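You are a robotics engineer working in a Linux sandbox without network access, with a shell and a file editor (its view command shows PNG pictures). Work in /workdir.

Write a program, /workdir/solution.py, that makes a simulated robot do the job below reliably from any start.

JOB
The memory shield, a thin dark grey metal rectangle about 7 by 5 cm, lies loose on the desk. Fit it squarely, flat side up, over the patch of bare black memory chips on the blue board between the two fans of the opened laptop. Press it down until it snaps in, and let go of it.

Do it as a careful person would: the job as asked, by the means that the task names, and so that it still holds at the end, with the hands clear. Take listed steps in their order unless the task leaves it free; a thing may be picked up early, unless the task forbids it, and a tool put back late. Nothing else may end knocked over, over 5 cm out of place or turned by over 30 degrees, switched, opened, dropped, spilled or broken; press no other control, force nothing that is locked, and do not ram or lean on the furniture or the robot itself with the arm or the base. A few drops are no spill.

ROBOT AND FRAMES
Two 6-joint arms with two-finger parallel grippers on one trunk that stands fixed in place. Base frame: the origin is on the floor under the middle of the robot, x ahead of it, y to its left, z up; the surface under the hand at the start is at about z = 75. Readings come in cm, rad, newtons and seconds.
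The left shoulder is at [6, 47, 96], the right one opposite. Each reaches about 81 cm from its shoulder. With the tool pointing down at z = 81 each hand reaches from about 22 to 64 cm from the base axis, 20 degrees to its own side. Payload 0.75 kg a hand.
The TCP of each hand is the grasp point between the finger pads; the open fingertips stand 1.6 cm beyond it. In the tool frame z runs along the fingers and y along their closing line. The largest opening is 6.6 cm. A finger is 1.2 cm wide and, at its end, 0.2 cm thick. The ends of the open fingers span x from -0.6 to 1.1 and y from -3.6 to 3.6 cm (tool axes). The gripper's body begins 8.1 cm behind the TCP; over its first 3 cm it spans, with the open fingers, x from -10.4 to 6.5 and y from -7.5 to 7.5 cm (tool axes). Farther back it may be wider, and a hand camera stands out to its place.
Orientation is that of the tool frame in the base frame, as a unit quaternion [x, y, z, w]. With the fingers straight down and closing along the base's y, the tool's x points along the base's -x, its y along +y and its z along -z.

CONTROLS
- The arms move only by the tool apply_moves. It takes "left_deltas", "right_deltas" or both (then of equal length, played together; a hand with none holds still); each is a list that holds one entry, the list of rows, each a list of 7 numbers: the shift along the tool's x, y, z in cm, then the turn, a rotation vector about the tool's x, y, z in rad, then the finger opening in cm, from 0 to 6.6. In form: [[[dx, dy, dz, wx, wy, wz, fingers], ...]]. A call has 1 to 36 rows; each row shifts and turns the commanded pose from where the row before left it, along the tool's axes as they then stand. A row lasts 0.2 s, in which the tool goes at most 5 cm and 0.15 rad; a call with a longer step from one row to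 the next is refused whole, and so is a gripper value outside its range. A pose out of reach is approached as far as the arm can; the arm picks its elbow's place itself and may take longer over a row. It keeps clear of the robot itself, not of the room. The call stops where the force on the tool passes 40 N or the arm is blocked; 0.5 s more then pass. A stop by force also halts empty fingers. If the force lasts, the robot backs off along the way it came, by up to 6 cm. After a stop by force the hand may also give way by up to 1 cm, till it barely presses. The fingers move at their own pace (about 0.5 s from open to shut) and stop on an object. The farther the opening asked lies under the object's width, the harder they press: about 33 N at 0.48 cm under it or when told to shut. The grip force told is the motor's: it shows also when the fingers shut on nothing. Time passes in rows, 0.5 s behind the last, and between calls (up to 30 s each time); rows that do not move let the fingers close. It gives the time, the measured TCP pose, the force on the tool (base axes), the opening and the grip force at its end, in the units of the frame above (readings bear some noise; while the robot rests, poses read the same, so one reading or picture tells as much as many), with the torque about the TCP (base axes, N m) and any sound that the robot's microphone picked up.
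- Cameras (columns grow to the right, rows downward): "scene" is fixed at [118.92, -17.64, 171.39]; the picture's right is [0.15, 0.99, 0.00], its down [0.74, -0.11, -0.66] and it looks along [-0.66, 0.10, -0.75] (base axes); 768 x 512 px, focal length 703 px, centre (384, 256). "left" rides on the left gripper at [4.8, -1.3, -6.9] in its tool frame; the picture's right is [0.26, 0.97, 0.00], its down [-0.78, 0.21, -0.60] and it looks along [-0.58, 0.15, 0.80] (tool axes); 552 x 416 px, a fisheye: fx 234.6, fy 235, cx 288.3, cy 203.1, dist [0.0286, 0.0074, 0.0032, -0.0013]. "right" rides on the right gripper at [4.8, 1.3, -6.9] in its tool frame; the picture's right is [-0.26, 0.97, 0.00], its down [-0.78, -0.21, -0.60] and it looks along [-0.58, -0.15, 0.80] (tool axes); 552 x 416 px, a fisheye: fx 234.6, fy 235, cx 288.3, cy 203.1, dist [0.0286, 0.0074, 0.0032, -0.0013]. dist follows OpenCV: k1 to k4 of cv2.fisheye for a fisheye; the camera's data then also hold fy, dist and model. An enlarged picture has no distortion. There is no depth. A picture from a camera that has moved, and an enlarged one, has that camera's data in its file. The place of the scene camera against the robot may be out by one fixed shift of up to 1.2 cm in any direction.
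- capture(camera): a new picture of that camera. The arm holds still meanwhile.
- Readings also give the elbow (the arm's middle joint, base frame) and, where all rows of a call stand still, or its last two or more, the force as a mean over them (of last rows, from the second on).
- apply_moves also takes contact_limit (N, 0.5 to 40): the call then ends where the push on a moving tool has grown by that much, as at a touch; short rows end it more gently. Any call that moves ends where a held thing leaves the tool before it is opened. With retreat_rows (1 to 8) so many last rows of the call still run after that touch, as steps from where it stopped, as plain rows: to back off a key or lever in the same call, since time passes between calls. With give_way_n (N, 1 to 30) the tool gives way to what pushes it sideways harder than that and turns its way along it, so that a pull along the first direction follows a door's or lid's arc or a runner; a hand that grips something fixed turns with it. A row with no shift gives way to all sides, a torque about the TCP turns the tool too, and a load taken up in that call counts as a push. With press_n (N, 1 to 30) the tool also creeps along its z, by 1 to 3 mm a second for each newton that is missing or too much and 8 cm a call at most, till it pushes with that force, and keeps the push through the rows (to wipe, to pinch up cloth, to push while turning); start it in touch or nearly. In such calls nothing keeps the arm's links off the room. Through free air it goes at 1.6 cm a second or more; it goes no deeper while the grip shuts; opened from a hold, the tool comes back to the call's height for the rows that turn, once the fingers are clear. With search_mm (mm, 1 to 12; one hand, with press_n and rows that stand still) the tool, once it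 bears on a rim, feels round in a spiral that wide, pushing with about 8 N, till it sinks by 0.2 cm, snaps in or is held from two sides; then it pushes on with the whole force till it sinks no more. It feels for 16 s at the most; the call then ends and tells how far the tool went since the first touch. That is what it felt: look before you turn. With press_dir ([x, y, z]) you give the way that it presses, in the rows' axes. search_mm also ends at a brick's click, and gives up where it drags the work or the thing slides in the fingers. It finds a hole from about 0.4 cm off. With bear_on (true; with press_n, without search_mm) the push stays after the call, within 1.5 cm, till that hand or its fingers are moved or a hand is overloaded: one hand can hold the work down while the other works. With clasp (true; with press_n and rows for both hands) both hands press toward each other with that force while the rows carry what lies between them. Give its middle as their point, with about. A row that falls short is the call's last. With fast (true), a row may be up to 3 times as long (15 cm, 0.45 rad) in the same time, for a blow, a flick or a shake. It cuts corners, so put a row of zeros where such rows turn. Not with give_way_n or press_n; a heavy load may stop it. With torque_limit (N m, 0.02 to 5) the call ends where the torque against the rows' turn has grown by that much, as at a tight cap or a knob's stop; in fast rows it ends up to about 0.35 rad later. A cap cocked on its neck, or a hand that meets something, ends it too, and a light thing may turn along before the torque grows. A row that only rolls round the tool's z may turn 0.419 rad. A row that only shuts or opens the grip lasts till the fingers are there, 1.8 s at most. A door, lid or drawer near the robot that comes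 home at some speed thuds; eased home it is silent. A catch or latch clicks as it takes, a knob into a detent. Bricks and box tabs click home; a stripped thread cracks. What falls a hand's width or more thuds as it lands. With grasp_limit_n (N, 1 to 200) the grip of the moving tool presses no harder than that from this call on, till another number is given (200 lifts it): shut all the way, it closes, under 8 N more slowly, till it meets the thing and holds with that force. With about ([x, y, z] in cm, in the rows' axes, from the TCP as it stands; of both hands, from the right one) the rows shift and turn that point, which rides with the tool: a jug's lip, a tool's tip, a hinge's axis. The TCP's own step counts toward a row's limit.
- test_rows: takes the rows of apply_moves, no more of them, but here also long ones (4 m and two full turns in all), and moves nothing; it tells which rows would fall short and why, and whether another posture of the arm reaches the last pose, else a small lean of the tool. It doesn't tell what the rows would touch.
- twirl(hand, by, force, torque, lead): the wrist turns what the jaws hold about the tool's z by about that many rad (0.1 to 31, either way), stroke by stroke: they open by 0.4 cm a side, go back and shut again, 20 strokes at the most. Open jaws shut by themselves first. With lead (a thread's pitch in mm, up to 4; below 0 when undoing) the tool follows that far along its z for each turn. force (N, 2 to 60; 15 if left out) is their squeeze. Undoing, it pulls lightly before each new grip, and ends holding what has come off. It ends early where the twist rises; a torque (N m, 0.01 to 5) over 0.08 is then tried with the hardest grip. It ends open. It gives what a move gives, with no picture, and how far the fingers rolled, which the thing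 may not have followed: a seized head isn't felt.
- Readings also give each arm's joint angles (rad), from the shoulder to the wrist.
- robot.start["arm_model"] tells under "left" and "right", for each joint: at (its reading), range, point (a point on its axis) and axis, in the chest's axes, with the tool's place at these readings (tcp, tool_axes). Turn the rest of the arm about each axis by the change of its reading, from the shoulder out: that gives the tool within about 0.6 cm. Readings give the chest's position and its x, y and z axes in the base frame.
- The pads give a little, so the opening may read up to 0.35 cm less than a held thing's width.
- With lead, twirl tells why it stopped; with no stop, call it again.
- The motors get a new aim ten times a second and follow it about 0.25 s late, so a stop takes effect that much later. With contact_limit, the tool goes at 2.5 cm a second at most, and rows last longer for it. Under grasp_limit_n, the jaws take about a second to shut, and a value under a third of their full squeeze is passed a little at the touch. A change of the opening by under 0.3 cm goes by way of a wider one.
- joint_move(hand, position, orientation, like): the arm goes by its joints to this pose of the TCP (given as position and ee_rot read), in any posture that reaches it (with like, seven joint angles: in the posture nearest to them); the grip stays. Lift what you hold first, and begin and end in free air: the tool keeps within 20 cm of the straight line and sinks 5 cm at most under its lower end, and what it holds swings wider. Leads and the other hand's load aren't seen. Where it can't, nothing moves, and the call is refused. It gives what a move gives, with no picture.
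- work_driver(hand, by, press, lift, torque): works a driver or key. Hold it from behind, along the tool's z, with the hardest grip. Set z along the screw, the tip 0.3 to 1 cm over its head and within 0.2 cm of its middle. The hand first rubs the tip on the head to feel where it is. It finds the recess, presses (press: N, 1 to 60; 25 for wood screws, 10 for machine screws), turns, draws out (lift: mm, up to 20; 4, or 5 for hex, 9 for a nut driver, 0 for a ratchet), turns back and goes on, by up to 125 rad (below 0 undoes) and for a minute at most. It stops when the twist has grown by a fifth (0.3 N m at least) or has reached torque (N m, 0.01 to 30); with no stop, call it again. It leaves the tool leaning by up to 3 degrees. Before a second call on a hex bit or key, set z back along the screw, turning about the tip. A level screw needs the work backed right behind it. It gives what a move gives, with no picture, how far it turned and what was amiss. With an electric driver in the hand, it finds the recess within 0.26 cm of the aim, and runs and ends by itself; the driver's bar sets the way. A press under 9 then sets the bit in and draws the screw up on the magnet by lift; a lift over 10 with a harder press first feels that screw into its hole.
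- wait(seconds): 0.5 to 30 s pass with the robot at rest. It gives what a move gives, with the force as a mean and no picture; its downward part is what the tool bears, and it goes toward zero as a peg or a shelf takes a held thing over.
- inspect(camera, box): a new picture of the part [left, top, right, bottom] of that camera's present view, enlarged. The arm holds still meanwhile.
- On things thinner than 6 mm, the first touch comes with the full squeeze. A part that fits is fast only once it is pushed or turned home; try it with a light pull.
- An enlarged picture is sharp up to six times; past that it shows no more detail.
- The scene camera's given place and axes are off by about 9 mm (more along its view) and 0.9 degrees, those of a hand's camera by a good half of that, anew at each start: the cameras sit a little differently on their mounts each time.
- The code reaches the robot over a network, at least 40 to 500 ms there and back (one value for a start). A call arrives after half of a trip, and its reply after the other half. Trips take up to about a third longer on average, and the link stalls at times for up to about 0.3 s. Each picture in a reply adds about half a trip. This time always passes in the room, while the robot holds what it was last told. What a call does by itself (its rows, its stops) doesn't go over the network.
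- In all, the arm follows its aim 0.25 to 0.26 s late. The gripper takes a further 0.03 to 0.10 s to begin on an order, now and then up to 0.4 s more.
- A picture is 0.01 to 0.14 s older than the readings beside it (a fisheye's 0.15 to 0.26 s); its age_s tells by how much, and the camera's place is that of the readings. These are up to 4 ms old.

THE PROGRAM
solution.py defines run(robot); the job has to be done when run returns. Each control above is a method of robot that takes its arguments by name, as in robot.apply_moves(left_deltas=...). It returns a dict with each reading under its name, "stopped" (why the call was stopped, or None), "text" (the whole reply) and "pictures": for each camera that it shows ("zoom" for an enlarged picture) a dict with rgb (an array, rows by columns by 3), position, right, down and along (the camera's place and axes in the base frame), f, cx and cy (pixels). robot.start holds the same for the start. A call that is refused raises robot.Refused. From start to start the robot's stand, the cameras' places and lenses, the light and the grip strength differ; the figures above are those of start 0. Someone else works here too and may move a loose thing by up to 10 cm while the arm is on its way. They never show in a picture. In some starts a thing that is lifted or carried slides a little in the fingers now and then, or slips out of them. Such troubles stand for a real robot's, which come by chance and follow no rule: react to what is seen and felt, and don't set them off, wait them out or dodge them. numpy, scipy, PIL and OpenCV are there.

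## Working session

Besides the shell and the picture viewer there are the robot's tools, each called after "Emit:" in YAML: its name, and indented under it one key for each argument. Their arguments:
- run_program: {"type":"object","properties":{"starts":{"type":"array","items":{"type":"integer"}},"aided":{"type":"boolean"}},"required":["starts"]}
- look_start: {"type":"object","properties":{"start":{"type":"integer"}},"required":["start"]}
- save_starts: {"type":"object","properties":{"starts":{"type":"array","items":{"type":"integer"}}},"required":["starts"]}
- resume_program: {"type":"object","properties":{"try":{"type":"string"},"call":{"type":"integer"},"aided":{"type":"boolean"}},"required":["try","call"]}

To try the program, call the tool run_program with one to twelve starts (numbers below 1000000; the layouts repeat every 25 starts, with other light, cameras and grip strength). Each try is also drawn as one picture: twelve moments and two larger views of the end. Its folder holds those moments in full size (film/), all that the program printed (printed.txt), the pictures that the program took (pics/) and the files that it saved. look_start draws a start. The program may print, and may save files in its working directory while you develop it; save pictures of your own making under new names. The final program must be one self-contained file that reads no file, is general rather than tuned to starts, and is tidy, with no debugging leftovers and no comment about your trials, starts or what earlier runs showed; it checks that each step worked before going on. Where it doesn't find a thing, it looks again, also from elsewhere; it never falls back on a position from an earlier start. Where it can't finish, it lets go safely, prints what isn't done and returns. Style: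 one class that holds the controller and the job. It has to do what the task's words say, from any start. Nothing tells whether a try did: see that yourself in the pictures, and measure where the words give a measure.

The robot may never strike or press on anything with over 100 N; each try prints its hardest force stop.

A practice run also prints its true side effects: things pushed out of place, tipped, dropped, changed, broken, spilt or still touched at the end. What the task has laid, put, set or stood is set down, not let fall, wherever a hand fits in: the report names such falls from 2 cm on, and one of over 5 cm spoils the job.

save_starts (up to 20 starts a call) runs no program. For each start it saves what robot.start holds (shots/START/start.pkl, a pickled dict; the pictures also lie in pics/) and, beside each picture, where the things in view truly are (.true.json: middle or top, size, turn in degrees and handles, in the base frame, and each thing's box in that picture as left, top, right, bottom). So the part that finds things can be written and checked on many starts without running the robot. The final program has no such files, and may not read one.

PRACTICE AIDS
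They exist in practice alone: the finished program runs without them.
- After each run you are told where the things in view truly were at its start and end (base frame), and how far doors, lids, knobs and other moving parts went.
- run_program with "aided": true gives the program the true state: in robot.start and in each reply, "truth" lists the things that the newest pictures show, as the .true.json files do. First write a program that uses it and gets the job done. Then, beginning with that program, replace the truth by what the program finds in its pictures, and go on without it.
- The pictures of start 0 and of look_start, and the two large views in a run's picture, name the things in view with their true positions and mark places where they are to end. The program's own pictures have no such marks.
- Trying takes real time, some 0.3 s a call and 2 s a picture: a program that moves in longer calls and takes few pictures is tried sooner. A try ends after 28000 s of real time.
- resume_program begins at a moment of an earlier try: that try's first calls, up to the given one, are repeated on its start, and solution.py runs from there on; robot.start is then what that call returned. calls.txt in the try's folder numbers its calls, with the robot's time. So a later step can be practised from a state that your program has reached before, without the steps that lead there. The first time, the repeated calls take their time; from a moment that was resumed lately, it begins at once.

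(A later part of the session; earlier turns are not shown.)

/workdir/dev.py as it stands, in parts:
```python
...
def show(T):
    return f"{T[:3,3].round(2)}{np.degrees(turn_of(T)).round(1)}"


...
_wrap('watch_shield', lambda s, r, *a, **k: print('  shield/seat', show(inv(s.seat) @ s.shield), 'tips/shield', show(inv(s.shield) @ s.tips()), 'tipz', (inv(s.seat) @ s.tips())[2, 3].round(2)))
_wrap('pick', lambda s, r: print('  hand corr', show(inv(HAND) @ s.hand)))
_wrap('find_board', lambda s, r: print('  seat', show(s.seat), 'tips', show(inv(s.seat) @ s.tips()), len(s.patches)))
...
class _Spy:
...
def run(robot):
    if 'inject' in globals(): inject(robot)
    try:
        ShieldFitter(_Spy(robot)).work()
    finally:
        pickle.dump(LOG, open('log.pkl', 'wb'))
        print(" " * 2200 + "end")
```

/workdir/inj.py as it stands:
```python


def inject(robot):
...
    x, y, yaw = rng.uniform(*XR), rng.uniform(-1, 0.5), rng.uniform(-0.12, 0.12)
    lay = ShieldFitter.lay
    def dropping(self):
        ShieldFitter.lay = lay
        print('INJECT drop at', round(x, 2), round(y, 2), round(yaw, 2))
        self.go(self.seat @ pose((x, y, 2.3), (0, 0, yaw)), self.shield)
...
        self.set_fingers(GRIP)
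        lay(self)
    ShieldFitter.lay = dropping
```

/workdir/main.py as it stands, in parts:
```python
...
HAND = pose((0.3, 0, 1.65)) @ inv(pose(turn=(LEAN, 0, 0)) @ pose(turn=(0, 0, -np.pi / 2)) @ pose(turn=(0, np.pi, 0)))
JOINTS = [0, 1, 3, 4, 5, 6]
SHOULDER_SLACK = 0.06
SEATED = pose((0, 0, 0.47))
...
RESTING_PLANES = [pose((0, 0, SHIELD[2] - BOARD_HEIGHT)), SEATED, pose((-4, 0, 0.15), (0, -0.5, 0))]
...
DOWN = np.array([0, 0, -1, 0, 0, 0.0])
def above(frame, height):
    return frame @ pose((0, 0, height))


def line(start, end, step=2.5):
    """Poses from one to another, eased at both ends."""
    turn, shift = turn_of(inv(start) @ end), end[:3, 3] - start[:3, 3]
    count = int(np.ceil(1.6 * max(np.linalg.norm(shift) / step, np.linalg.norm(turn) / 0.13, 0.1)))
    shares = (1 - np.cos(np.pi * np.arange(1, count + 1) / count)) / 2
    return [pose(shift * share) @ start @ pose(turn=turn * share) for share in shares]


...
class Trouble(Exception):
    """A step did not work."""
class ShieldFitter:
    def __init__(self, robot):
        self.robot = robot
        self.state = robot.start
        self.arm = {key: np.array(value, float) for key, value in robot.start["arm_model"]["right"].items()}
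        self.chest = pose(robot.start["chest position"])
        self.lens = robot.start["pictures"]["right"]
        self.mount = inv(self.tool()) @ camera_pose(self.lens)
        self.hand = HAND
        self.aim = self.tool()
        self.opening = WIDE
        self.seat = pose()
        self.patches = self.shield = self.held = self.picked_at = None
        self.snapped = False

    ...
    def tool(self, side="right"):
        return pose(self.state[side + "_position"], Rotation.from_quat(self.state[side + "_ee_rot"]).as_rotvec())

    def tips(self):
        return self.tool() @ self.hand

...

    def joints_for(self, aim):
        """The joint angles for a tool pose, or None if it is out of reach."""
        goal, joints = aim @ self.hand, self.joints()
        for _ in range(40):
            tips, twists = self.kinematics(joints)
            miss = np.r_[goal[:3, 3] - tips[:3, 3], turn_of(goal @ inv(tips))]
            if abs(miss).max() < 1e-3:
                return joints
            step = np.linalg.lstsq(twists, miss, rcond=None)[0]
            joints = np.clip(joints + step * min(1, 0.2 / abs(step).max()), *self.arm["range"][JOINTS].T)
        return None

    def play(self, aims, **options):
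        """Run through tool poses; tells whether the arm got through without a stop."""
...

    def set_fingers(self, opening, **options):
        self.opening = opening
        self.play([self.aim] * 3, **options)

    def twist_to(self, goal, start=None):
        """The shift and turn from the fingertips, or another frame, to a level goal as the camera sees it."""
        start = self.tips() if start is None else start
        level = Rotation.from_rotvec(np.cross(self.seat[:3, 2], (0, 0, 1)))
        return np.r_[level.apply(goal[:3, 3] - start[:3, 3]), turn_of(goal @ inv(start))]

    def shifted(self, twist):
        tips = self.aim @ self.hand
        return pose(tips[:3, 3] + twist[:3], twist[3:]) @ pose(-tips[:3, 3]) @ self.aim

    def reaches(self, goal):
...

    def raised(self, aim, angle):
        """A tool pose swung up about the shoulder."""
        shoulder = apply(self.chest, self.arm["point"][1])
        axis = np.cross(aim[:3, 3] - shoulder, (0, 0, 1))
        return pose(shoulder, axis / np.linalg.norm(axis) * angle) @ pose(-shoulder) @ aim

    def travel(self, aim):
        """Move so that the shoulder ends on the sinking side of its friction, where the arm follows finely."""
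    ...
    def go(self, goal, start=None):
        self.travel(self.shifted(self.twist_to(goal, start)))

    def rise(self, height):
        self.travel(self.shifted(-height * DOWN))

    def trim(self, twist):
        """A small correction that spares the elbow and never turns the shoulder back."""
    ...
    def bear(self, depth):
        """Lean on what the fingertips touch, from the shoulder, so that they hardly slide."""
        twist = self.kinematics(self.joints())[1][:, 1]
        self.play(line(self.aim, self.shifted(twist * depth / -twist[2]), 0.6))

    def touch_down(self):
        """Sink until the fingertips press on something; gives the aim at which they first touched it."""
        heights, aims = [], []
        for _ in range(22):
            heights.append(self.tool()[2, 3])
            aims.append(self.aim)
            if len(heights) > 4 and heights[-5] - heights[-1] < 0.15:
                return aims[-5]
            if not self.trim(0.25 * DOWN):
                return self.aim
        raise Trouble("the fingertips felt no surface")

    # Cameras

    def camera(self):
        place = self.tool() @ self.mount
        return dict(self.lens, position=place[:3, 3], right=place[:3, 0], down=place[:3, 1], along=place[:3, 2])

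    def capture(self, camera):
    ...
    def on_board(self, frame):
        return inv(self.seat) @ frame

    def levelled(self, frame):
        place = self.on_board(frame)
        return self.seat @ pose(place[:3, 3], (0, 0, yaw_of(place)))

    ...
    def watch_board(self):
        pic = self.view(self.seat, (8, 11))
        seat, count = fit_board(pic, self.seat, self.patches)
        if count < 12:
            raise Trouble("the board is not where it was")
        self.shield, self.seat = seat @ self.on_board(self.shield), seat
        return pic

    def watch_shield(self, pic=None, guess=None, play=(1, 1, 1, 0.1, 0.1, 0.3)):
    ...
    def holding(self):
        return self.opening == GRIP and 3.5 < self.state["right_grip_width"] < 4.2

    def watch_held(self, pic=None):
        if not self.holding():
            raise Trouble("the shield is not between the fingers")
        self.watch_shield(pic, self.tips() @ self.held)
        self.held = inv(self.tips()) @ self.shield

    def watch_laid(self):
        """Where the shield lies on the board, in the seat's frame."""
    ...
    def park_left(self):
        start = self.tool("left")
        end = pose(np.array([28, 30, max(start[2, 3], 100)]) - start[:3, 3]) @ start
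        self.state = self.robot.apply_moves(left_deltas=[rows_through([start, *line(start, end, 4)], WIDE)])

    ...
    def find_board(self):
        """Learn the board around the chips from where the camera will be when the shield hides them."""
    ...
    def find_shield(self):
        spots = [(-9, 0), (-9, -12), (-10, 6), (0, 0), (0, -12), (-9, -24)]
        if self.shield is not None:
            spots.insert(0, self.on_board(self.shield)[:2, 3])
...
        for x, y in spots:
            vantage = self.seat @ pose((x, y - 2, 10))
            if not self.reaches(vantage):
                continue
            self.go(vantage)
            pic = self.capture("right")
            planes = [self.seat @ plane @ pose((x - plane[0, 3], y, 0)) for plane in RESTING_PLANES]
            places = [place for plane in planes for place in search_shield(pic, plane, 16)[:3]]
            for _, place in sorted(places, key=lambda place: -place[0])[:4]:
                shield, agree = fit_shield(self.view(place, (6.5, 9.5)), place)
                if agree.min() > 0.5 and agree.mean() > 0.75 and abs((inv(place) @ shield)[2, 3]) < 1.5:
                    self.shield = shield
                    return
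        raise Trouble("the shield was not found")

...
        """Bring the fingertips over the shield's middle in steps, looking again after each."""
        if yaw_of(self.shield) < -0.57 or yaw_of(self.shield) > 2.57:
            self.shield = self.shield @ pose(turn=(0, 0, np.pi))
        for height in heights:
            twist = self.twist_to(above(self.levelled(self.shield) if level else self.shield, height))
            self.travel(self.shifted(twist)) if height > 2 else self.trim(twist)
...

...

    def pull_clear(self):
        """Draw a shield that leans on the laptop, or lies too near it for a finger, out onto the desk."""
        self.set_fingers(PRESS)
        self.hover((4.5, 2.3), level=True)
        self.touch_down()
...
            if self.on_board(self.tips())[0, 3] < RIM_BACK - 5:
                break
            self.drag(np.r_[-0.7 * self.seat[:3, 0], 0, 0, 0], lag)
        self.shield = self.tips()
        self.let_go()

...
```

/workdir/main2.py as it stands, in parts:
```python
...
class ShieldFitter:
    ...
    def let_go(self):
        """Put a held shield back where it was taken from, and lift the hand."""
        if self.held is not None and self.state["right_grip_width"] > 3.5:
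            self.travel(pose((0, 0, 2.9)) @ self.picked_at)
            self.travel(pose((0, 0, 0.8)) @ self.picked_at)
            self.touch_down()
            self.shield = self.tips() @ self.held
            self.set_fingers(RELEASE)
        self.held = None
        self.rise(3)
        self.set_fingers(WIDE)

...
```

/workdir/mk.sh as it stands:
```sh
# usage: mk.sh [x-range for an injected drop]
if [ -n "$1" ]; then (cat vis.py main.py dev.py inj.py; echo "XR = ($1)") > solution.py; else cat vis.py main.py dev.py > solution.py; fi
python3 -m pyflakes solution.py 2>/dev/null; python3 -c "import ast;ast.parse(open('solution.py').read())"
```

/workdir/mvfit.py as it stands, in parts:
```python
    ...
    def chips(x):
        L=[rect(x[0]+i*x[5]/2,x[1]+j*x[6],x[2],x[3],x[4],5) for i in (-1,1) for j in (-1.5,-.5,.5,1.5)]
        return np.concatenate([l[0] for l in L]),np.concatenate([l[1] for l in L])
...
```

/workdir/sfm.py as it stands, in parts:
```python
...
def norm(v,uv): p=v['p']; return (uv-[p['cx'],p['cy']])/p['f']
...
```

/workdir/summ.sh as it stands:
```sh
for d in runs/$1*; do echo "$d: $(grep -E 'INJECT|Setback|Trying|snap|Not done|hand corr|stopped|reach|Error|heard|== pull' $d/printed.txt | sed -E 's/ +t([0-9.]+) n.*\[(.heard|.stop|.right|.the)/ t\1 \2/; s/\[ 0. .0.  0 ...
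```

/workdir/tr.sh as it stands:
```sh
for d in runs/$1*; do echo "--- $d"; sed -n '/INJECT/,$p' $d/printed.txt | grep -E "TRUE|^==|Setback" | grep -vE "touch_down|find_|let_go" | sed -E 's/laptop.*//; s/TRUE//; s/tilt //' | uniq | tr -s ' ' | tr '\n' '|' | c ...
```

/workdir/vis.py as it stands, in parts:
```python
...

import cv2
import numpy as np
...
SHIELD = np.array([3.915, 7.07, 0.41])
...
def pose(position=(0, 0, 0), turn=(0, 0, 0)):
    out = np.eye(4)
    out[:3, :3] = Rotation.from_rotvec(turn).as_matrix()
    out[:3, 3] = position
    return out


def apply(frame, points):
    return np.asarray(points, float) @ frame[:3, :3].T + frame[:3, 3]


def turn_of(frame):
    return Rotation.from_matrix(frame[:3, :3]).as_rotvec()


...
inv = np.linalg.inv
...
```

```bash
cd /workdir && python3 - <<'EOF'
s=open('main.py').read()
a=s.index("    def hover(self, heights, level=False):")
s=s[:a]+'''    def hemmed_in(self, opening):
        """Whether the laptop's rim is in the way of a finger beside the shield."""
        place = self.on_board(self.shield)
        reach = opening / 2 + 0.6 - 0.3 * place[2, 3]
        sides = [apply(place, [(side * x, y, 0) for x in (SHIELD[0] / 2, reach) for y in (-0.6, 0.6)]) for side in (-1, 1)]
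        return any(x.max() > RIM_BACK and x.min() < RIM_FRONT and z.min() < RIM_HEIGHT + 0.22 for x, _, z in map(np.transpose, sides))

    def stance(self, most_tilt):
        """How the hand can stand over the shield within the wrist's range, in the shield's frame."""
        for turn, flip in product((0, 0.12, -0.12, 0.25, -0.25), (0, np.pi)):
            shield = self.shield @ pose(turn=(0, 0, flip))
            tilt = turn_of(inv(shield) @ self.levelled(shield))
            stance = pose(turn=tilt * max(0, 1 - most_tilt / np.linalg.norm(tilt))) @ pose(turn=(0, 0, turn))
            if all(self.reaches(pose((0, 0, height)) @ shield @ stance) for height in (0, 5)):
                self.shield = shield
                return stance
        raise Trouble("the shield lies out of reach")

    def hover(self, heights, most_tilt):
        """Bring the fingertips over the shield's middle in steps, looking again after each."""
        stance = self.stance(most_tilt)
        for height in heights:
            twist = self.twist_to(pose(self.seat[:3, 2] * height) @ self.shield @ stance)
            self.travel(self.shifted(twist)) if height > 2 else self.trim(twist)
            if np.hypot(*self.on_board(self.shield)[:2, 3]) < 7:
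                with suppress(Trouble):
                    self.watch_board()
            self.watch_shield()

    def push_clear(self):
        """Push a shield that lies against the laptop by its far end, so that it swings out onto the desk."""
        place = self.on_board(self.shield)
        x, y, _ = apply(place, (0, SHIELD[1] / 2 * np.sign(place[1, 1]), 0))
        self.set_fingers(PUSH)
        for height in (3, 0.5):
            self.go(self.seat @ pose((min(x, RIM_BACK - 2), y + 2, height)))
        self.settle()
        for shift in ((0, -2, 0), (-3, -6, 0), (0, 0.6, 0)):
            self.play(line(self.aim, pose(self.seat[:3, :3] @ shift) @ self.aim, 0.5))
        self.let_go()

    def pick(self, opening):
        self.set_fingers(opening)
        self.hover((2.3, 1.5), MOST_TILT)
        contact = self.settle()
        self.watch_shield()
        lying = self.shield
        _, along, height = (inv(self.tips()) @ lying)[:3, 3]
        self.set_fingers(GRIP, grasp_limit_n=12)
        self.held = pose((0, along, height))
        if self.hand is HAND:
            self.spot = lying
        self.travel(pose((0, 0, 2.9)) @ contact)
        self.watch_held()
        if self.hand is HAND:
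            correction = pose((self.held[0, 3], 0, height - SHIELD[2]))
            self.hand, self.held = HAND @ correction, inv(correction) @ self.held

    def lay(self):
        """Centre the shield over the chips with the fingertips just over the laptop's rim, and let go."""
        self.go(self.seat @ pose((0.05, 0, 2.3)), self.shield)
        for step in range(24):
            self.watch_held(self.watch_board())
            twist = self.twist_to(self.seat @ pose((0.05, 0, 0)), self.shield)
            corners = apply(self.on_board(self.shield), [(x, y, -SHIELD[2]) for x in (-2, 2) for y in (-3.5, 3.5)])
            gap = min(apply(self.on_board(self.tips()), (-2, 0, 0))[2] - RIM_HEIGHT, corners[:, 2].min())
            leeway = max(1, step / 10)
            if 0.05 < gap < 0.45 and np.hypot(*twist[:2]) < 0.085 * leeway and abs(twist[5]) < 0.009 * leeway:
                self.set_fingers(RELEASE)
                self.watch_laid()
                return
            twist[2] = -max(0, gap - 0.25) * 0.7
            self.trim(twist) if gap > 0.05 else self.rise(0.8)
        raise Trouble("the shield could not be centred over the chips")

    def slide(self):
        """Work the shield towards its clips under the fingertips, while they stay on it; once there, press harder."""
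        lag = self.tool()[2, 3] - self.aim[2, 3]
        for _ in range(12):
            if self.snapped:
                return
            self.watch_laid()
            if (abs((inv(self.shield) @ self.tips())[:2, 3]) > (0.7, 2)).any():
                return
            twist = self.twist_to(self.seat @ SEATED, self.shield) * (1, 1, 0, 0, 0, 1)
            far = max(np.hypot(*twist[:2]) / 0.3, abs(twist[5]) / 0.05)
            sink = lag - (self.tool()[2, 3] - self.aim[2, 3]) + 0.8 * (far < 0.4)
            if not self.play(line(self.aim, self.shifted(twist / max(1, far) + sink * DOWN), 0.3)):
                return

    def press(self):
        """Press on the shield's middle until it snaps in."""
        for _ in range(4):
            self.rise(max(0, 1.6 - self.on_board(self.tips())[2, 3]))
            self.set_fingers(PRESS)
            for height in (0.8, 0.4):
                self.watch_laid()
                self.trim(self.twist_to(above(self.levelled(self.shield), height)))
            self.touch_down()
            self.slide()
            if self.snapped:
                self.bear(0.2)
                self.rise(3.5)
                self.set_fingers(WIDE)
                return
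            self.rise(2)
        raise Trouble("the shield did not snap in")

    def check(self):
        place = self.watch_laid()
        if np.hypot(*place[:2, 3]) > 0.2 or place[2, 3] > SEATED[2, 3] + 0.15 or abs(place[1, 0]) > 0.05:
            self.snapped = False
            raise Trouble("the shield does not sit squarely")

    def let_go(self):
        """Put a held shield back where it was taken from, and lift the open hand."""
        if self.holding():
            with suppress(Trouble):
                self.rise(1)
                for height in (2.5, 1):
                    self.go(above(self.spot, height))
            with suppress(Trouble):
                self.settle()
        if self.opening == GRIP:
            self.set_fingers(RELEASE)
        self.rise(3)
        self.set_fingers(WIDE)

    def fit(self):
        """Do the job from wherever the shield now lies."""
        opening = WIDE if self.hand is HAND else ASTRIDE
        self.find_board()
        self.find_shield()
        self.hover((4.5,), 0)
        if self.hemmed_in(opening) and self.on_board(self.shield)[0, 3] < RIM_BACK:
            self.push_clear()
            raise Trouble("the shield lay against the laptop")
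        if not self.snapped:
            if not self.hemmed_in(opening):
                self.pick(opening)
                self.lay()
            self.press()
        self.check()

    def work(self):
        self.park_left()
        for attempt in range(5):
            try:
                if attempt:
                    self.let_go()
                self.fit()
                print("The shield is snapped in over the memory chips.")
                break
            except (Trouble, self.robot.Refused) as trouble:
                print(f"Setback: {trouble}.")
        else:
            print("Not done: the shield is not snapped in over the memory chips.")
        with suppress(Trouble, self.robot.Refused):
            self.let_go()
            self.travel(self.shifted(np.array([-6, -10, 7, 0, 0, 0])))


def run(robot):
    ShieldFitter(robot).work()
'''
s=s.replace("RIM_BACK, RIM_HEIGHT = -3.0, 0.5","RIM_BACK, RIM_FRONT, RIM_HEIGHT = -3.0, -2.0, 0.5\nMOST_TILT = 0.35")
s=s.replace("WIDE, GRIP, RELEASE, PRESS = 6.6, 3.2, 4.6, 2.2","WIDE, ASTRIDE, RELEASE, GRIP, PRESS, PUSH = 6.6, 5.0, 4.6, 3.2, 2.2, 1.2")
s=s.replace("self.held = self.picked_at = None","self.held = self.spot = None")
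s=s.replace('''    def joints_for(self, aim):''','''    def joints_for(self, aim, margin=0):''')
s=s.replace("*self.arm[\"range\"][JOINTS].T)","*(self.arm[\"range\"][JOINTS] + (margin, -margin)).T)")
s=s.replace("return self.joints_for(self.shifted(self.twist_to(goal))) is not None","return self.joints_for(self.shifted(self.twist_to(goal)), 0.05) is not None")
s=s.replace('''        raise Trouble("the fingertips felt no surface")
''','''        raise Trouble("the fingertips felt no surface")

    def settle(self):
        """Touch down and take the load off again."""
        contact = self.touch_down()
        self.play([*line(self.aim, self.raised(contact, SHOULDER_SLACK / 3))])
        return contact
''').replace("self.play([*line(self.aim, self.raised(contact, SHOULDER_SLACK / 3))])","self.play([self.raised(contact, SHOULDER_SLACK / 3)])")
s=s.replace('''    def rise(self, height):
        self.travel(self.shifted(-height * DOWN))''','''    def rise(self, height):
        if height > 0:
            self.travel(self.shifted(-height * DOWN))''')
s=s.replace("self.rise(max(0, 4 - self.on_board(self.tips())[2, 3]))","self.rise(3 - self.on_board(self.tips())[2, 3])").replace("self.rise(max(0, 1.6 - self.on_board(self.tips())[2, 3]))","self.rise(1.6 - self.on_board(self.tips())[2, 3])")
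s=s.replace('''    def set_fingers(self, opening, **options):
        self.opening = opening
        self.play([self.aim] * 3, **options)''','''    def set_fingers(self, opening, **options):
        if opening != self.opening:
            self.opening = opening
            self.play([self.aim] * 3, **options)''')
open('main.py','w').write(s)
v=open('vis.py').read()
v=v.replace("from contextlib import suppress\n","from contextlib import suppress\nfrom itertools import product\n",1)
open('vis.py','w').write(v)
d=open('dev.py').read()
d=d.replace("pull_clear","push_clear").replace("lambda s, r: print('  hand corr'","lambda s, r, *a: print('  hand corr'").replace('" " * 2200','" " * 2500')
open('dev.py','w').write(d)
i=open('inj.py').read()
i=i.replace("        self.set_fingers(5.0)\n","        self.shield = self.tips() @ self.held\n        self.set_fingers(5.0)\n")
open('inj.py','w').write(i)
EOF
sed -i 's/== pull/== push/' summ.sh; bash mk.sh "-5.8,-3.2"
```

```text
(no output)
```

Emit:
run_program:
  starts: [1,2,3,18]
  aided: true

```text
start 1: the program ran to its end; ended at 265 s after 190 calls; force stops 0; side effects: none; picture: runs/021_start1/film.png
truly, at the start (base frame, cm): opened laptop middle [46.9, -2.0, 76.1], turned 90.0 degrees; right laptop fan middle [40.0, 10.7, 76.4], turned to -0.0 degrees (shut 0.0, open 360.0); memory shield middle [30.0, -2.0, 75.2], turned -90.0 degrees; left laptop fan middle [40.1, -10.8, 76.4], turned to -0.0 degrees (shut 0.0, open 360.0); wireless card middle [44.1, -11.7, 76.2], turned 90.0 degrees; opened laptop's lid middle [47.0, -2.0, 75.2], turned to -0.0 degrees (shut 0.0, open 130.0); touchpad module middle [53.8, -0.1, 76.0], turned 90.0 degrees; laptop battery middle [34.7, -39.4, 75.3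], turned -166.0 degrees; drive's plug middle [39.7, -47.1, 75.4], turned -180.0 degrees
truly, at the end (base frame, cm): opened laptop middle [47.0, -2.0, 76.1], turned 90.0 degrees; left laptop fan middle [40.1, -10.8, 76.4], turned to 0.0 degrees (shut 0.0, open 360.0); memory shield middle [35.0, -4.4, 76.2], turned -90.0 degrees; wireless card middle [44.1, -11.7, 76.2], turned 90.0 degrees; opened laptop's lid middle [47.0, -2.0, 75.2], turned to -0.0 degrees (shut 0.0, open 130.0); laptop battery middle [34.7, -39.4, 75.3], turned -166.0 degrees; right laptop fan middle [40.0, 10.7, 76.4], turned to 0.0 degrees (shut 0.0, open 360.0); tiny screw middle [50.3, 4.3, 75.9], turned 90.0 degrees; touchpad module middle [53.9, -0.1, 76.0], turned 90.0 degrees; drive's plug middle [39.7, -47.1, 75.4], turned -180.0 degrees; drive lead middle [50.1, -47.2, 75.4]; USB cable middle [53.7, -47.2, 76.8]; adapter's barrel plug middle [45.3, -53.1, 78.5], turned 0.0 degrees; grey parts tray middle [64.4, -34.5, 75.9], turned -90.0 degrees; precision screwdriver middle [70.0, -6.5, 75.9], turned -90.0 degrees
truly, parts that move: right laptop fan turns from 0 (shut) to 360 (open) degrees: -0 at the start, -0 to -0 on the way, 0 at the end; left laptop fan turns from 0 (shut) to 360 (open) degrees: -0 at the start, -0 to -0 on the way, 0 at the end; opened laptop's lid turns from 0 (shut) to 130 (open) degrees: -0 at the start, -0 to -0 on the way, -0 at the end
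                                                                                                                                                                                                                                                                                                                                                                                                                                                                                                                                                                                                                                                                                                                                                                                                                                                                                                                                                                                                                                                                                                                                                                                                                                                                                                                                                                                                                                                                                                                                                                                                                                                                                                                                                                                                                                                                                                                                                                                                                                                                                                                                                                                                                                                                                                                                                                                                                                                                                                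                                                                                                end

start 2: the program ran to its end; ended at 167 s after 120 calls; force stops 0; side effects: none; picture: runs/021_start2/film.png
truly, at the start (base frame, cm): opened laptop middle [51.9, -2.0, 76.1], turned 90.0 degrees; left laptop fan middle [45.1, -10.8, 76.4], turned to -0.0 degrees (shut 0.0, open 360.0); wireless card middle [49.1, -11.7, 76.2], turned 90.0 degrees; right laptop fan middle [45.0, 10.7, 76.4], turned to -0.0 degrees (shut 0.0, open 360.0); memory shield middle [35.0, -2.0, 75.2], turned -90.0 degrees; laptop battery middle [39.7, -39.4, 75.3], turned -166.0 degrees; opened laptop's lid middle [52.0, -2.0, 75.2], turned to -0.0 degrees (shut 0.0, open 130.0); drive's plug middle [44.7, -47.1, 75.4], turned -180.0 degrees; touchpad module middle [58.8, -0.1, 76.0], turned 90.0 degrees; drive lead middle [55.1, -47.2, 75.4]; adapter's barrel plug middle [50.3, -53.1, 78.5], turned 0.0 degrees; USB cable middle [58.7, -47.2, 76.8]; grey parts tray middle [69.4, -34.5, 75.9], turned -90.0 degrees
truly, at the end (base frame, cm): opened laptop middle [51.9, -2.0, 76.1], turned 90.0 degrees; left laptop fan middle [45.1, -10.8, 76.4], turned to 0.0 degrees (shut 0.0, open 360.0); wireless card middle [49.1, -11.7, 76.2], turned 90.0 degrees; memory shield middle [43.7, -1.0, 76.3], turned -90.0 degrees; opened laptop's lid middle [52.0, -2.0, 75.2], turned to -0.0 degrees (shut 0.0, open 130.0); tiny screw middle [55.3, -4.4, 75.9], turned 90.0 degrees; right laptop fan middle [45.0, 10.7, 76.4], turned to 0.0 degrees (shut 0.0, open 360.0); touchpad module middle [58.9, -0.1, 76.0], turned 90.0 degrees; tiny screw middle [62.4, -4.4, 75.9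], turned 90.0 degrees; laptop battery middle [39.7, -39.4, 75.3], turned -166.0 degrees; drive's plug middle [44.7, -47.1, 75.4], turned -180.0 degrees; precision screwdriver middle [75.0, -6.5, 75.9], turned -90.0 degrees; grey parts tray middle [69.4, -34.5, 75.9], turned -90.0 degrees; drive lead middle [55.1, -47.2, 75.4]; USB cable middle [58.7, -47.2, 76.8]
truly, parts that move: left laptop fan turns from 0 (shut) to 360 (open) degrees: -0 at the start, -0 to -0 on the way, 0 at the end; right laptop fan turns from 0 (shut) to 360 (open) degrees: -0 at the start, -0 to -0 on the way, 0 at the end; opened laptop's lid turns from 0 (shut) to 130 (open) degrees: -0 at the start, -0 to -0 on the way, -0 at the end
                                                                                                                                                                                                                                                                                                                                                                                                                                                                                                                                                                                                                                                                                                                                                                                                                                                                                                                                                                                                                                                                                                                                                                                                                                                                                                                                                                                                                                                                                                                                                                                                                                                                                                                                       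                                                                                                                                                                                                                                                                                                                                                                                                                                                                                                                                                                                                                                                                                                                                                                                                                                                         end

start 3: the program ran to its end; ended at 169 s after 117 calls; force stops 0; side effects: none; picture: runs/021_start3/film.png
truly, at the start (base frame, cm): opened laptop middle [56.9, -7.0, 76.1], turned 90.0 degrees; left laptop fan middle [50.1, -15.8, 76.4], turned to -0.0 degrees (shut 0.0, open 360.0); memory shield middle [40.0, -7.0, 75.2], turned -90.0 degrees; right laptop fan middle [50.0, 5.7, 76.4], turned to -0.0 degrees (shut 0.0, open 360.0); wireless card middle [54.1, -16.7, 76.2], turned 90.0 degrees; laptop battery middle [44.7, -44.4, 75.3], turned -166.0 degrees; opened laptop's lid middle [57.0, -7.0, 75.2], turned to -0.0 degrees (shut 0.0, open 130.0); touchpad module middle [63.8, -5.1, 76.0], turned 90.0 degrees; drive's plug middle [49.7, -52.1, 75.4], turned -180.0 degrees
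truly, at the end (base frame, cm): opened laptop middle [56.9, -7.0, 76.1], turned 90.0 degrees; left laptop fan middle [50.1, -15.8, 76.4], turned to 0.0 degrees (shut 0.0, open 360.0); wireless card middle [54.1, -16.7, 76.2], turned 90.0 degrees; memory shield middle [48.7, -6.0, 76.3], turned -90.0 degrees; opened laptop's lid middle [57.0, -7.0, 75.2], turned to -0.0 degrees (shut 0.0, open 130.0); tiny screw middle [60.3, -9.4, 75.9], turned 90.0 degrees; right laptop fan middle [50.0, 5.7, 76.4], turned to 0.0 degrees (shut 0.0, open 360.0); touchpad module middle [63.8, -5.1, 76.0], turned 90.0 degrees; tiny screw middle [67.4, -9.4, 75.9], turned 90.0 degrees; laptop battery middle [44.7, -44.4, 75.3], turned -166.0 degrees; drive's plug middle [49.7, -52.1, 75.4], turned -180.0 degrees; precision screwdriver middle [80.0, -11.5, 75.9], turned -90.0 degrees; grey parts tray middle [74.4, -39.5, 75.9], turned -90.0 degrees; drive lead middle [60.1, -52.2, 75.4]; USB cable middle [63.7, -52.3, 76.8]
truly, parts that move: left laptop fan turns from 0 (shut) to 360 (open) degrees: -0 at the start, -0 to -0 on the way, 0 at the end; right laptop fan turns from 0 (shut) to 360 (open) degrees: -0 at the start, -0 to -0 on the way, 0 at the end; opened laptop's lid turns from 0 (shut) to 130 (open) degrees: -0 at the start, -0 to -0 on the way, -0 at the end
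                                                                                                                                                                                                                                                                                                                                                                                                                                                                                                                                                                                                                                                                                                                                                                                                                                                                                                                                                                                                                                                                                                                                                                                                                                                                                                                                                                                                                                                                                                                                                                                                                                                                                                                                                                                                                                                                                                                                                                                                                                                                                                                                                                                                                                                                                                                                                                                                                                                                                                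                                                                                                end

start 18: the program ran to its end; ended at 186 s after 124 calls; force stops 0; side effects: none; picture: runs/021_start18/film.png
truly, at the start (base frame, cm): opened laptop middle [51.9, -2.0, 76.1], turned 90.0 degrees; right laptop fan middle [45.0, 10.7, 76.4], turned to -0.0 degrees (shut 0.0, open 360.0); left laptop fan middle [45.1, -10.8, 76.4], turned to -0.0 degrees (shut 0.0, open 360.0); wireless card middle [49.1, -11.7, 76.2], turned 90.0 degrees; memory shield middle [35.0, -2.0, 75.2], turned -90.0 degrees; opened laptop's lid middle [52.0, -2.0, 75.2], turned to -0.0 degrees (shut 0.0, open 130.0); touchpad module middle [58.8, -0.1, 76.0], turned 90.0 degrees; laptop battery middle [39.7, -39.4, 75.3], turned -166.0 degrees; hinge cover middle [72.3, 18.5, 75.3], turned -85.0 degrees; drive's plug middle [44.7, -47.1, 75.4], turned -180.0 degrees; drive lead middle [55.1, -47.2, 75.4]; adapter's barrel plug middle [50.3, -53.1, 78.5], turned 0.0 degrees; USB cable middle [58.7, -47.2, 76.8]; grey parts tray middle [69.4, -34.5, 75.9], turned -90.0 degrees
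truly, at the end (base frame, cm): opened laptop middle [51.9, -2.0, 76.1], turned 90.0 degrees; left laptop fan middle [45.1, -10.8, 76.4], turned to -0.0 degrees (shut 0.0, open 360.0); wireless card middle [49.1, -11.7, 76.2], turned 90.0 degrees; memory shield middle [43.7, -1.0, 76.3], turned 90.0 degrees; opened laptop's lid middle [52.0, -2.0, 75.2], turned to -0.0 degrees (shut 0.0, open 130.0); tiny screw middle [55.3, -4.4, 75.9], turned 90.0 degrees; right laptop fan middle [45.0, 10.7, 76.4], turned to -0.0 degrees (shut 0.0, open 360.0); tiny screw middle [55.3, 4.3, 75.9], turned 90.0 degrees; touchpad module middle [58.9, -0.1, 76.0], turned 90.0 degrees; tiny screw middle [62.4, -4.4, 75.9], turned 90.0 degrees; laptop battery middle [39.7, -39.4, 75.3], turned -166.0 degrees; drive's plug middle [44.7, -47.1, 75.4], turned -180.0 degrees; grey parts tray middle [69.4, -34.5, 75.9], turned -90.0 degrees; drive lead middle [55.1, -47.2, 75.4]; USB cable middle [58.7, -47.2, 76.8]; adapter's barrel plug middle [50.3, -53.1, 78.5], turned 0.0 degrees
truly, parts that move: right laptop fan turns from 0 (shut) to 360 (open) degrees: -0 at the start, -0 to -0 on the way, -0 at the end; left laptop fan turns from 0 (shut) to 360 (open) degrees: -0 at the start, -0 to -0 on the way, -0 at the end; opened laptop's lid turns from 0 (shut) to 130 (open) degrees: -0 at the start, -0 to -0 on the way, -0 at the end; tweezers leaf turns from 0 (shut) to 4 (open) degrees: -0 at the start, -0 to -0 on the way, -0 at the end; screwdriver's swivel cap turns from 0 (shut) to 360 (open) degrees: -0 at the start, -0 to -0 on the way, -0 at the end
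                                                                                                                                                                                                                                                                                                                                                                                                                                                                                                                                                                                                                                                                                                                                                                                                                                                                                                                                                                                                                                                                                                                                                                                                                                                                                                                                                                                                                                                                                                                                                                                                                                                                                                                                                                                                                                                                                                                                                                                                                                                                                                                                                                                                                                                                                                                                                                                                                                                                                                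                                                                                                end
```

```bash
cd /workdir && bash summ.sh 021; bash tr.sh 021
```

```text
runs/021_start1:   hand corr [ 0.26 -0.    0.28]|INJECT drop at -4.58 0.43 -0.12|Setback: the shield is not between the fingers.|== push_clear|Setback: the shield lay against the laptop.|== push_clear|Setback: the shield lay against the laptop.|  hand corr [ 0.26 -0.    0.28]| t188.7 'stopped in row 9 (right hand): the held thing left the tool; the commanded pose is now the measured o|Setback: the arm was stopped (stopped in row 9 (right hand): the held thing left the tool; the commanded pose |Setback: the shield is not between the fingers.|Not done: the shield is not snapped in over the memory chips.| last  [-3.26 -3.5   0.52][  0.  -38.5  -0. lay 9
runs/021_start18:   hand corr [ 0.79 -0.   -2.01]|INJECT drop at -4.63 -0.1 -0.03|Setback: the shield is not between the fingers.|== push_clear|Setback: the shield lay against the laptop.|  hand corr [ 0.79 -0.   -2.01]| t171.6 'heard: snap']|OK| last  [0.01 0.02 0.55][0.1 0.6 0.1] tips/s lay 8
runs/021_start2:   hand corr [ 0.04 -0.   -0.1 ]|INJECT drop at -3.55 -0.01 0.08|Setback: the shield is not between the fingers.|  hand corr [ 0.04 -0.   -0.1 ]| t150.4 'heard: snap']|OK| last  [0.01 0.03 0.52][ 0.1 -0.2  0.1] tip lay 18
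runs/021_start3:   hand corr [-0.16 -0.   -0.25]|INJECT drop at -3.52 -0.04 0.06|Setback: the shield is not between the fingers.|  hand corr [-0.16 -0.   -0.25]| t152.1 'heard: snap']|OK| last  [0.01 0.03 0.51][ 0.1 -0.1  0.5] tip lay 16
--- runs/021_start1
== lay| [-5.2 0.7 -0.9] -89.0 0 |Setback: the shield is not between the fingers.| [-5.2 0.7 -0.9] -89.0 0 |== push_clear|Setback: the shield lay against the | [-6.5 -4.9 -0.9] -79.0 0 |== push_clear|Setback: the shield lay against the | [ -7.4 -10.2 -0.9] -64.0 0 |== pick| [ -7.4 -10.2 -0.9] -64.0 0 | [ -7.4 -10.5 1.5] -64.0 2 |== lay|Setback: the arm was stopped (stopped in row 9 (right hand): the held thing left the tool; the commanded pose is now the measured one).| [-3.3 -3.4 0.3] -90.0 39 |== pick| [-3.3 -3.4 0.3] -90.0 39 |Setback: the shield is not between the fingers.|

--- runs/021_start18
== lay| [-5.4 0.4 -0.9] -92.0 0 |Setback: the shield is not between the fingers.| [-5.4 0.4 -0.9] -92.0 0 |== push_clear|Setback: the shield lay against the | [-10.6 -5.8 -0.9] -120.0 0 |== pick| [-10.6 -5.8 -0.9] -120.0 0 | [-10.7 -5.7 1.9] -120.0 0 |== lay| [-0.3 0.2 2.2] 90.0 2 | [0. 0.1 1.3] 90.0 0 | [0.1 0. 1.2] 90.0 0 | [0. 0. 0.4] 90.0 0 |== press| [0. 0. 0.4] 90.0 0 |== check| [0. 0. 0.2] 90.0 0 |

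--- runs/021_start2
== lay| [-4.2 -0.2 -0.1] -90.0 26 |Setback: the shield is not between the fingers.| [-4.2 -0.2 -0.1] -90.0 26 |== pick| [-4.2 -0.2 -0.1] -90.0 26 | [-4.7 -0.3 2.5] -90.0 20 |== lay| [ 0.3 -0.6 1.8] -91.0 0 | [ 0.2 -0.2 1.3] -91.0 0 | [0.2 0.1 1. ] -90.0 0 | [0.2 0.2 1. ] -90.0 0 | [0.1 0.1 0.9] -90.0 0 | [-0.3 -0.1 0.8] -90.0 1 | [-0.2 -0.1 0.8] -90.0 1 | [0.1 0.1 0.9] -90.0 0 | [0.1 0. 0.7] -90.0 0 | [0.2 0. 2.1] -90.0 0 | [-0.1 -0.2 0.9] -90.0 1 | [0. 0. 0.9] -90.0 1 | [0. 0. 0.4] -90.0 0 |== press| [0. 0. 0.4] -90.0 0 |== check| [0. 0. 0.2] -90.0 0 |

--- runs/021_start3
== lay| [-4.2 -0.1 -0.1] -90.0 26 |Setback: the shield is not between the fingers.| [-4.2 -0.1 -0.1] -90.0 26 |== pick| [-4.2 -0.1 -0.1] -90.0 26 | [-4.7 -0.2 2.6] -90.0 22 |== lay| [ 0.2 -0.4 1.9] -90.0 1 | [ 0. -0.1 1. ] -90.0 1 | [0.2 0.1 1. ] -90.0 0 | [0.1 0.1 0.8] -90.0 1 | [-0.1 0. 0.6] -90.0 1 | [0. 0. 0.5] -90.0 1 | [0. 0.1 1.5] -90.0 1 | [0. 0. 1.1] -90.0 1 | [-0.1 0. 0.5] -90.0 1 | [0. 0. 0.4] -90.0 0 |== press| [0. 0. 0.4] -90.0 0 |== check| [0. 0. 0.2] -90.0 0 |
```

```bash
cd /workdir && for r in 020_start4 021_start1; do echo "--- $r"; grep -B9 -m1 "held thing left" runs/$r/printed.txt | grep -v fit_ | cut -c1-150; done; echo; for d in runs/017* runs/018*; do echo "$d $(sed -n '/hand corr/,/== press/p' $d/printed.txt | grep -o 'tips/shield.*tipz' | sed -E 's/tips.shield \[([^]]*)\].*/\1/' | awk '{printf "%s ", $3}')"; done; sed -n '/-64.0 tilt 2/,$p' runs/021_start1/printed.txt | sed -n '/== pick/,$p' | grep -v fit_ | cut -c1-140 | tail -32
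```

```text
--- 020_start4
   t43.9 n2 lag [-0.21  0.03 -0.7 ] at [29.73, -1.98, 76.79] F [-2.1, -3.6, 10.2] w 6.57 0.0 
   t45.0 n2 lag [-0.23  0.03 -0.95] at [29.75, -1.98, 76.79] F [-6.1, -12.1, 12.8] w 6.56 0.1 
   t46.0 n2 lag [-0.26  0.02 -1.17] at [29.78, -1.97, 76.77] F [-8.4, -15.0, 17.3] w 6.52 0.1 
   t47.1 n2 lag [-0.29  0.   -1.42] at [29.81, -1.95, 76.77] F [-8.2, -16.2, 21.5] w 6.45 0.0 
   t48.1 n1 lag [-0.06  0.33  0.58] at [29.76, -1.94, 76.78] F [0.7, -0.4, -0.6] w 6.58 0.2 
      TRUE [-8.7 -1.  -0.9] -90.0 tilt 0 laptop [46.9, -2.0, 76.1]
  shield/seat [-8.48 -1.46 -0.84][ 0.1  0.2 -0.4] tips/shield [-0.14 -0.08 -0.81][-0.6  0.3 -0.6] tipz -1.65
   t51.3 n3 lag [-0.1   0.25  0.42] at [29.8, -1.86, 76.94] F [-0.5, -2.6, 0.5] w 3.89 12.0 
   t53.5 n8 lag [0. 0. 0.] at [29.72, -1.71, 80.03] F [3.5, 5.1, -1.5] w 3.17 0.1 ['stopped in row 8 (right hand): the held thing left the tool; the c
--- 021_start1
  shield/seat [ -6.8  -10.54  -0.54][-0.3 -0.5 25.1] tips/shield [-0.   -0.04 -0.43][ 0.1  0.1 -0. ] tipz -0.97
   t184.0 n3 lag [-0.17  0.14 -0.04] at [31.71, -11.48, 76.85] F [3.7, 5.1, -0.3] w 3.9 10.6 
   t186.2 n8 lag [-0.32  0.05 -0.69] at [31.63, -11.71, 79.53] F [-4.2, -5.4, 3.0] w 3.9 10.9 
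      TRUE [ -7.4 -10.5   1.5] -64.0 tilt 2 laptop [46.9, -2.0, 76.1]
  shield/seat [ -6.99 -10.74   1.9 ][-2.3 -1.  25. ] tips/shield [ 0.06 -0.03 -0.18][1.7 0.4 0.2] tipz 1.72
  hand corr [ 0.26 -0.    0.28][ 0. -0.  0.]
== lay
   t188.7 n10 lag [0. 0. 0.] at [37.31, -3.44, 78.29] F [12.7, 16.4, -6.1] w 3.72 0.1 ['stopped in row 9 (right hand): the held thing left the tool; t

runs/017_start10 -0.48 -0.5 -0.47 
runs/017_start11 -0.46 -0.44 -0.45 
runs/017_start12 -0.42 -0.41 
runs/017_start13 -0.51 -0.53 -0.51 -0.52 -0.52 -0.49 -0.49 -0.48 -0.55 -0.52 -0.51 
runs/017_start14 -0.46 -0.41 -0.42 
runs/017_start7 -0.43 -0.42 -0.38 -0.42 -0.43 -0.46 -0.43 -0.41 -0.41 -0.39 -0.42 -0.43 -0.41 
runs/017_start8 -0.44 -0.42 -0.41 -0.4 -0.39 -0.34 
runs/017_start9 -0.51 -0.5 -0.51 -0.45 -0.45 -0.49 
runs/018_start15 -0.44 -0.48 -0.45 
runs/018_start16 -0.4 -0.39 -0.39 -0.35 
runs/018_start17 -0.41 -0.39 -0.42 -0.44 -0.44 -0.41 -0.43 -0.44 -0.44 -0.42 -0.44 -0.42 
runs/018_start18 -0.43 -0.42 -0.45 -0.45 -0.47 
runs/018_start19 -0.46 -0.5 -0.47 -0.49 -0.47 -0.49 -0.49 -0.48 -0.48 -0.49 -0.47 -0.49 
runs/018_start20 -0.5 -0.47 -0.46 -0.5 -0.53 
runs/018_start21 
runs/018_start22 -0.49 -0.49 -0.52 -0.46 -0.5 -0.47 -0.49 -0.51 
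runs/018_start23 -0.44 -0.42 -0.43 -0.43 -0.43 
runs/018_start24 -0.38 -0.33 -0.33 -0.35 
      TRUE [-3.3 -3.4  0.3] -90.0 tilt 39 laptop [47.0, -2.0, 76.1]
  shield/seat [-3.26 -3.48  0.53][  0.3 -38.6  -0.3] tips/shield [2.18 0.61 1.76][-0.1 17.  -0.9] tipz 3.27
   t238.7 n4 lag [-0.44 -0.68 -2.29] at [34.73, -4.73, 79.74] F [-0.1, 1.7, 4.3] w 5.06 0.1 
      TRUE [-3.3 -3.4  0.3] -90.0 tilt 39 laptop [47.0, -2.0, 76.1]
      TRUE [-3.3 -3.4  0.3] -90.0 tilt 39 laptop [47.0, -2.0, 76.1]
  shield/seat [-3.37 -3.43  0.48][ -0.3 -38.7  -0. ] tips/shield [0.98 0.28 1.26][-0.5 19.4  0.1] tipz 2.07
== touch_down
   t240.8 n2 lag [-0.36 -0.54 -2.22] at [34.65, -4.87, 79.42] F [-1.1, 0.7, 6.7] w 5.06 0.2 
   t241.8 n2 lag [-0.36 -0.52 -2.15] at [34.65, -4.89, 79.1] F [-0.9, 0.0, 5.2] w 5.06 0.0 
   t242.8 n2 lag [-0.36 -0.52 -2.16] at [34.65, -4.89, 78.87] F [-1.1, -0.6, 5.1] w 5.06 0.0 
   t243.8 n2 lag [-0.38 -0.53 -2.16] at [34.67, -4.88, 78.62] F [0.1, 0.3, 6.4] w 5.06 0.0 
   t244.7 n2 lag [-0.37 -0.52 -2.15] at [34.66, -4.89, 78.36] F [-0.8, -0.8, 5.1] w 5.06 0.0 
   t245.7 n2 lag [-0.4  -0.52 -2.12] at [34.69, -4.89, 78.09] F [-0.4, -1.3, 5.4] w 5.06 0.0 
   t246.7 n2 lag [-0.25 -0.45 -2.04] at [34.54, -4.96, 77.76] F [-5.1, -5.8, 4.4] w 5.06 0.1 
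   t247.6 n2 lag [-0.22 -0.36 -1.93] at [34.51, -5.05, 77.4] F [-7.1, -10.1, 6.8] w 5.08 0.0 
   t248.6 n2 lag [-0.23 -0.39 -2.17] at [34.53, -5.02, 77.4] F [-5.1, -8.9, 9.7] w 5.09 0.2 
   t249.6 n2 lag [-0.26 -0.4  -2.42] at [34.56, -5.01, 77.4] F [-9.2, -13.1, 14.8] w 5.11 0.9 
   t250.6 n2 lag [-0.28 -0.43 -2.71] at [34.58, -4.98, 77.44] F [-10.5, -14.7, 18.8] w 5.11 1.4 
   t251.5 n2 lag [-0.32 -0.47 -2.96] at [34.62, -4.94, 77.44] F [-11.0, -13.7, 22.6] w 5.13 1.0 
   t252.3 n1 lag [-0.07 -0.15 -0.97] at [34.59, -4.93, 77.45] F [-0.2, 0.9, -0.9] w 5.07 0.1 
      TRUE [-3.3 -3.4  0.3] -90.0 tilt 39 laptop [47.0, -2.0, 76.1]
  shield/seat [-3.26 -3.5   0.52][  0.  -38.5  -0.1] tips/shield [-0.63  0.06 -0.46][-1.2 19.9  1.2] tipz -0.23
   t254.3 n3 lag [-0.26 -0.19 -1.2 ] at [34.78, -4.89, 77.68] F [2.2, 6.0, 1.0] w 3.33 3.9 
   t256.4 n8 lag [-0.38 -0.47 -2.06] at [34.67, -4.94, 80.43] F [-3.1, -3.3, 3.5] w 3.16 0.1 
Setback: the shield is not between the fingers.
Not done: the shield is not snapped in over the memory chips.
== let_go
   t257.6 n3 lag [-0.41 -0.49 -2.04] at [34.7, -4.92, 80.41] F [1.5, 2.7, 5.6] w 4.56 0.0 
   t259.8 n8 lag [-0.18 -0.17 -1.96] at [34.47, -5.24, 83.33] F [-4.7, -8.4, 2.4] w 4.56 0.0 
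   t261.2 n3 lag [-0.19 -0.18 -1.91] at [34.48, -5.23, 83.28] F [-6.1, -10.2, 1.7] w 6.56 0.0 
   t264.5 n14 lag [-0.06 -0.13 -1.65] at [28.35, -15.28, 90.02] F [-2.5, -2.6, 1.0] w 6.56 0.0 
                                                                                                                                            
```

```bash
cd /workdir && cat > an_grip.py <<'EOF'
import re,glob,sys
rows=[]
for d in sorted(sum((glob.glob(f'runs/{p}*') for p in sys.argv[1:]),[])):
    L=open(d+'/printed.txt').read().split('\n')
    T=[(i,l) for i,l in enumerate(L) if re.match(r'   t\d',l)]
    def parse(l):
        m=re.search(r'at \[(.*?)\] F \[(.*?)\] w (\S+) (\S+)',l); return [float(x) for x in m[1].split(',')],[float(x) for x in m[2].split(',')],float(m[3]),float(m[4])
    for k in range(3,len(T)-1):
        p,F,w,g=parse(T[k][1]); p0,F0,w0,g0=parse(T[k-1][1])
        if 3.7<w<4.1 and w0>4.4:
            pc=parse(T[k-2][1])[0]
            out='ok'
            for i,l in enumerate(L[T[k][0]:]):
                if 'INJECT' in l or '== press' in l: break
                if 'left the tool' in l or 'not between' in l: out='LOST'; break
            tr=[l for l in L[T[k-1][0]:T[k][0]] if 'TRUE' in l]
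            tilt=re.search(r'tilt (\d+)',tr[-1])[1] if tr else '-'
            rows.append((p[2]-pc[2],d[5:],w0,g,F[2],tilt,out))
for r in sorted(rows): print('rise %.2f %s open %.1f grip %.1f Fz %.1f tilt %s %s'%r)
EOF
python3 an_grip.py 015 016 017 018 019 020 021 | awk '{printf "%s %s o%s g%s t%s %s | ", $2,$3,$5,$7,$11,$12; if (NR%3==0) print ""}'
```

```text
-0.01 020_start5 o6.6 g10.2 t0 ok | -0.01 016_start0 o5.8 g9.7 t- ok | 0.00 016_start4 o5.8 g11.6 t- ok | 
0.00 016_start6 o5.8 g9.8 t- ok | 0.01 016_start5 o5.8 g9.5 t- ok | 0.01 018_start20 o5.8 g11.7 t- ok | 
0.01 019_start2 o6.6 g9.7 t0 ok | 0.02 017_start11 o5.8 g11.3 t- ok | 0.02 017_start9 o5.8 g10.1 t- ok | 
0.02 019_start18 o6.6 g10.3 t0 ok | 0.02 020_start6 o6.6 g9.7 t0 ok | 0.03 015_start2 o5.8 g10.0 t- ok | 
0.03 016_start1 o5.8 g11.5 t- ok | 0.03 018_start22 o5.8 g9.7 t- ok | 0.03 018_start23 o5.8 g9.7 t- ok | 
0.03 019_start3 o6.6 g10.8 t0 ok | 0.03 021_start3 o6.5 g10.7 t0 ok | 0.04 017_start10 o5.8 g11.4 t- ok | 
0.04 017_start13 o5.8 g11.5 t- ok | 0.04 021_start18 o5.0 g10.0 t0 ok | 0.05 016_start3 o5.8 g12.9 t- ok | 
0.05 018_start16 o5.8 g9.4 t- ok | 0.05 018_start19 o5.8 g10.5 t- ok | 0.05 018_start21 o5.8 g10.1 t- LOST | 
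0.05 019_start1 o6.5 g11.9 t0 ok | 0.05 020_start4 o6.5 g12.8 t0 ok | 0.05 021_start1 o4.9 g10.6 t0 LOST | 
0.05 018_start15 o5.8 g10.4 t- ok | 0.06 018_start24 o5.8 g9.5 t- ok | 0.06 017_start12 o5.8 g12.1 t- ok | 
0.06 017_start14 o5.8 g10.7 t- ok | 0.06 017_start7 o5.8 g10.7 t- ok | 0.06 019_start18 o6.5 g10.3 t0 ok | 
0.06 019_start2 o6.6 g10.1 t0 ok | 0.06 021_start1 o6.6 g12.5 t0 ok | 0.07 020_start8 o6.6 g10.0 t0 ok | 
0.07 019_start1 o6.6 g11.4 t0 LOST | 0.08 021_start3 o5.0 g11.1 t26 ok | 0.08 018_start17 o5.8 g10.1 t- ok | 
0.08 021_start2 o5.0 g10.0 t26 ok | 0.09 017_start8 o5.8 g9.1 t- ok | 0.09 018_start18 o5.9 g9.6 t- ok | 
0.09 019_start3 o6.6 g12.0 t0 LOST | 0.09 018_start23 o5.8 g9.8 t- LOST | 0.10 020_start7 o6.6 g9.6 t0 ok | 
0.12 021_start18 o6.6 g9.7 t0 ok | 0.13 019_start1 o6.6 g11.6 t0 LOST | 0.17 020_start4 o6.6 g12.0 t0 LOST | 
0.17 021_start2 o6.6 g9.6 t0 ok | 
```

```bash
cd /workdir && cat > exp_grip.py <<'EOF'


def run(robot):
    f = ShieldFitter(_Spy(robot))
    rng = np.random.default_rng(int(abs(sum(robot.start['left_position']) * 100)))
    f.park_left(); f.find_board(); f.find_shield(); f.hover((4.5,), 0); f.pick(WIDE)
    f.spot = f.spot @ pose((-1, 0, 0))
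    for k in range(14):
        try:
            f.let_go()
            try: f.watch_shield()
            except Trouble: f.find_shield(); f.hover((4.5,), 0)
            if f.hemmed_in(ASTRIDE): f.push_clear(); f.find_shield(); f.hover((4.5,), 0)
            force = (6, 12, 28)[k % 3]; share = rng.choice([-0.1, 0, 0.33, 0.5, 0.6])
            f.set_fingers(ASTRIDE); f.hover((2.3, 1.2), MOST_TILT)
            contact = f.touch_down(); z0 = f.tool()[2, 3]
            f.play(line(f.aim, f.raised(contact, SHOULDER_SLACK * share))); F0 = f.state['right_force'][2]
            f.watch_shield(); _, along, height = (inv(f.tips()) @ f.shield)[:3, 3]
            f.set_fingers(GRIP, grasp_limit_n=force); z1 = f.tool()[2, 3]; F1 = f.state['right_force']; st = f.state['stopped']
            f.held = pose((0, along, height))
            print(f'RES force {force} share {share} rise {z1 - z0:.2f} Fz {F0} {F1[2]} {st} w {f.state["right_grip_width"]}', end=' ')
            out = []
            import io, contextlib
            with contextlib.redirect_stdout(io.StringIO()):
                try:
                    f.travel(pose((0, 0, 2.5)) @ contact); f.watch_held(); out.append(show(f.held))
                    a = f.aim
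                    f.play(line(a, pose((0, -8, 0)) @ a) + line(pose((0, -8, 0)) @ a, a)); f.watch_held(); out.append(show(f.held))
                except Trouble as t:
                    out.append('LOST')
            print(out)
        except Trouble as t:
            print('RES trouble', t)
    print(' ' * 2500 + 'end')
EOF
cat vis.py main.py dev.py exp_grip.py > solution.py
```

```text
(no output)
```

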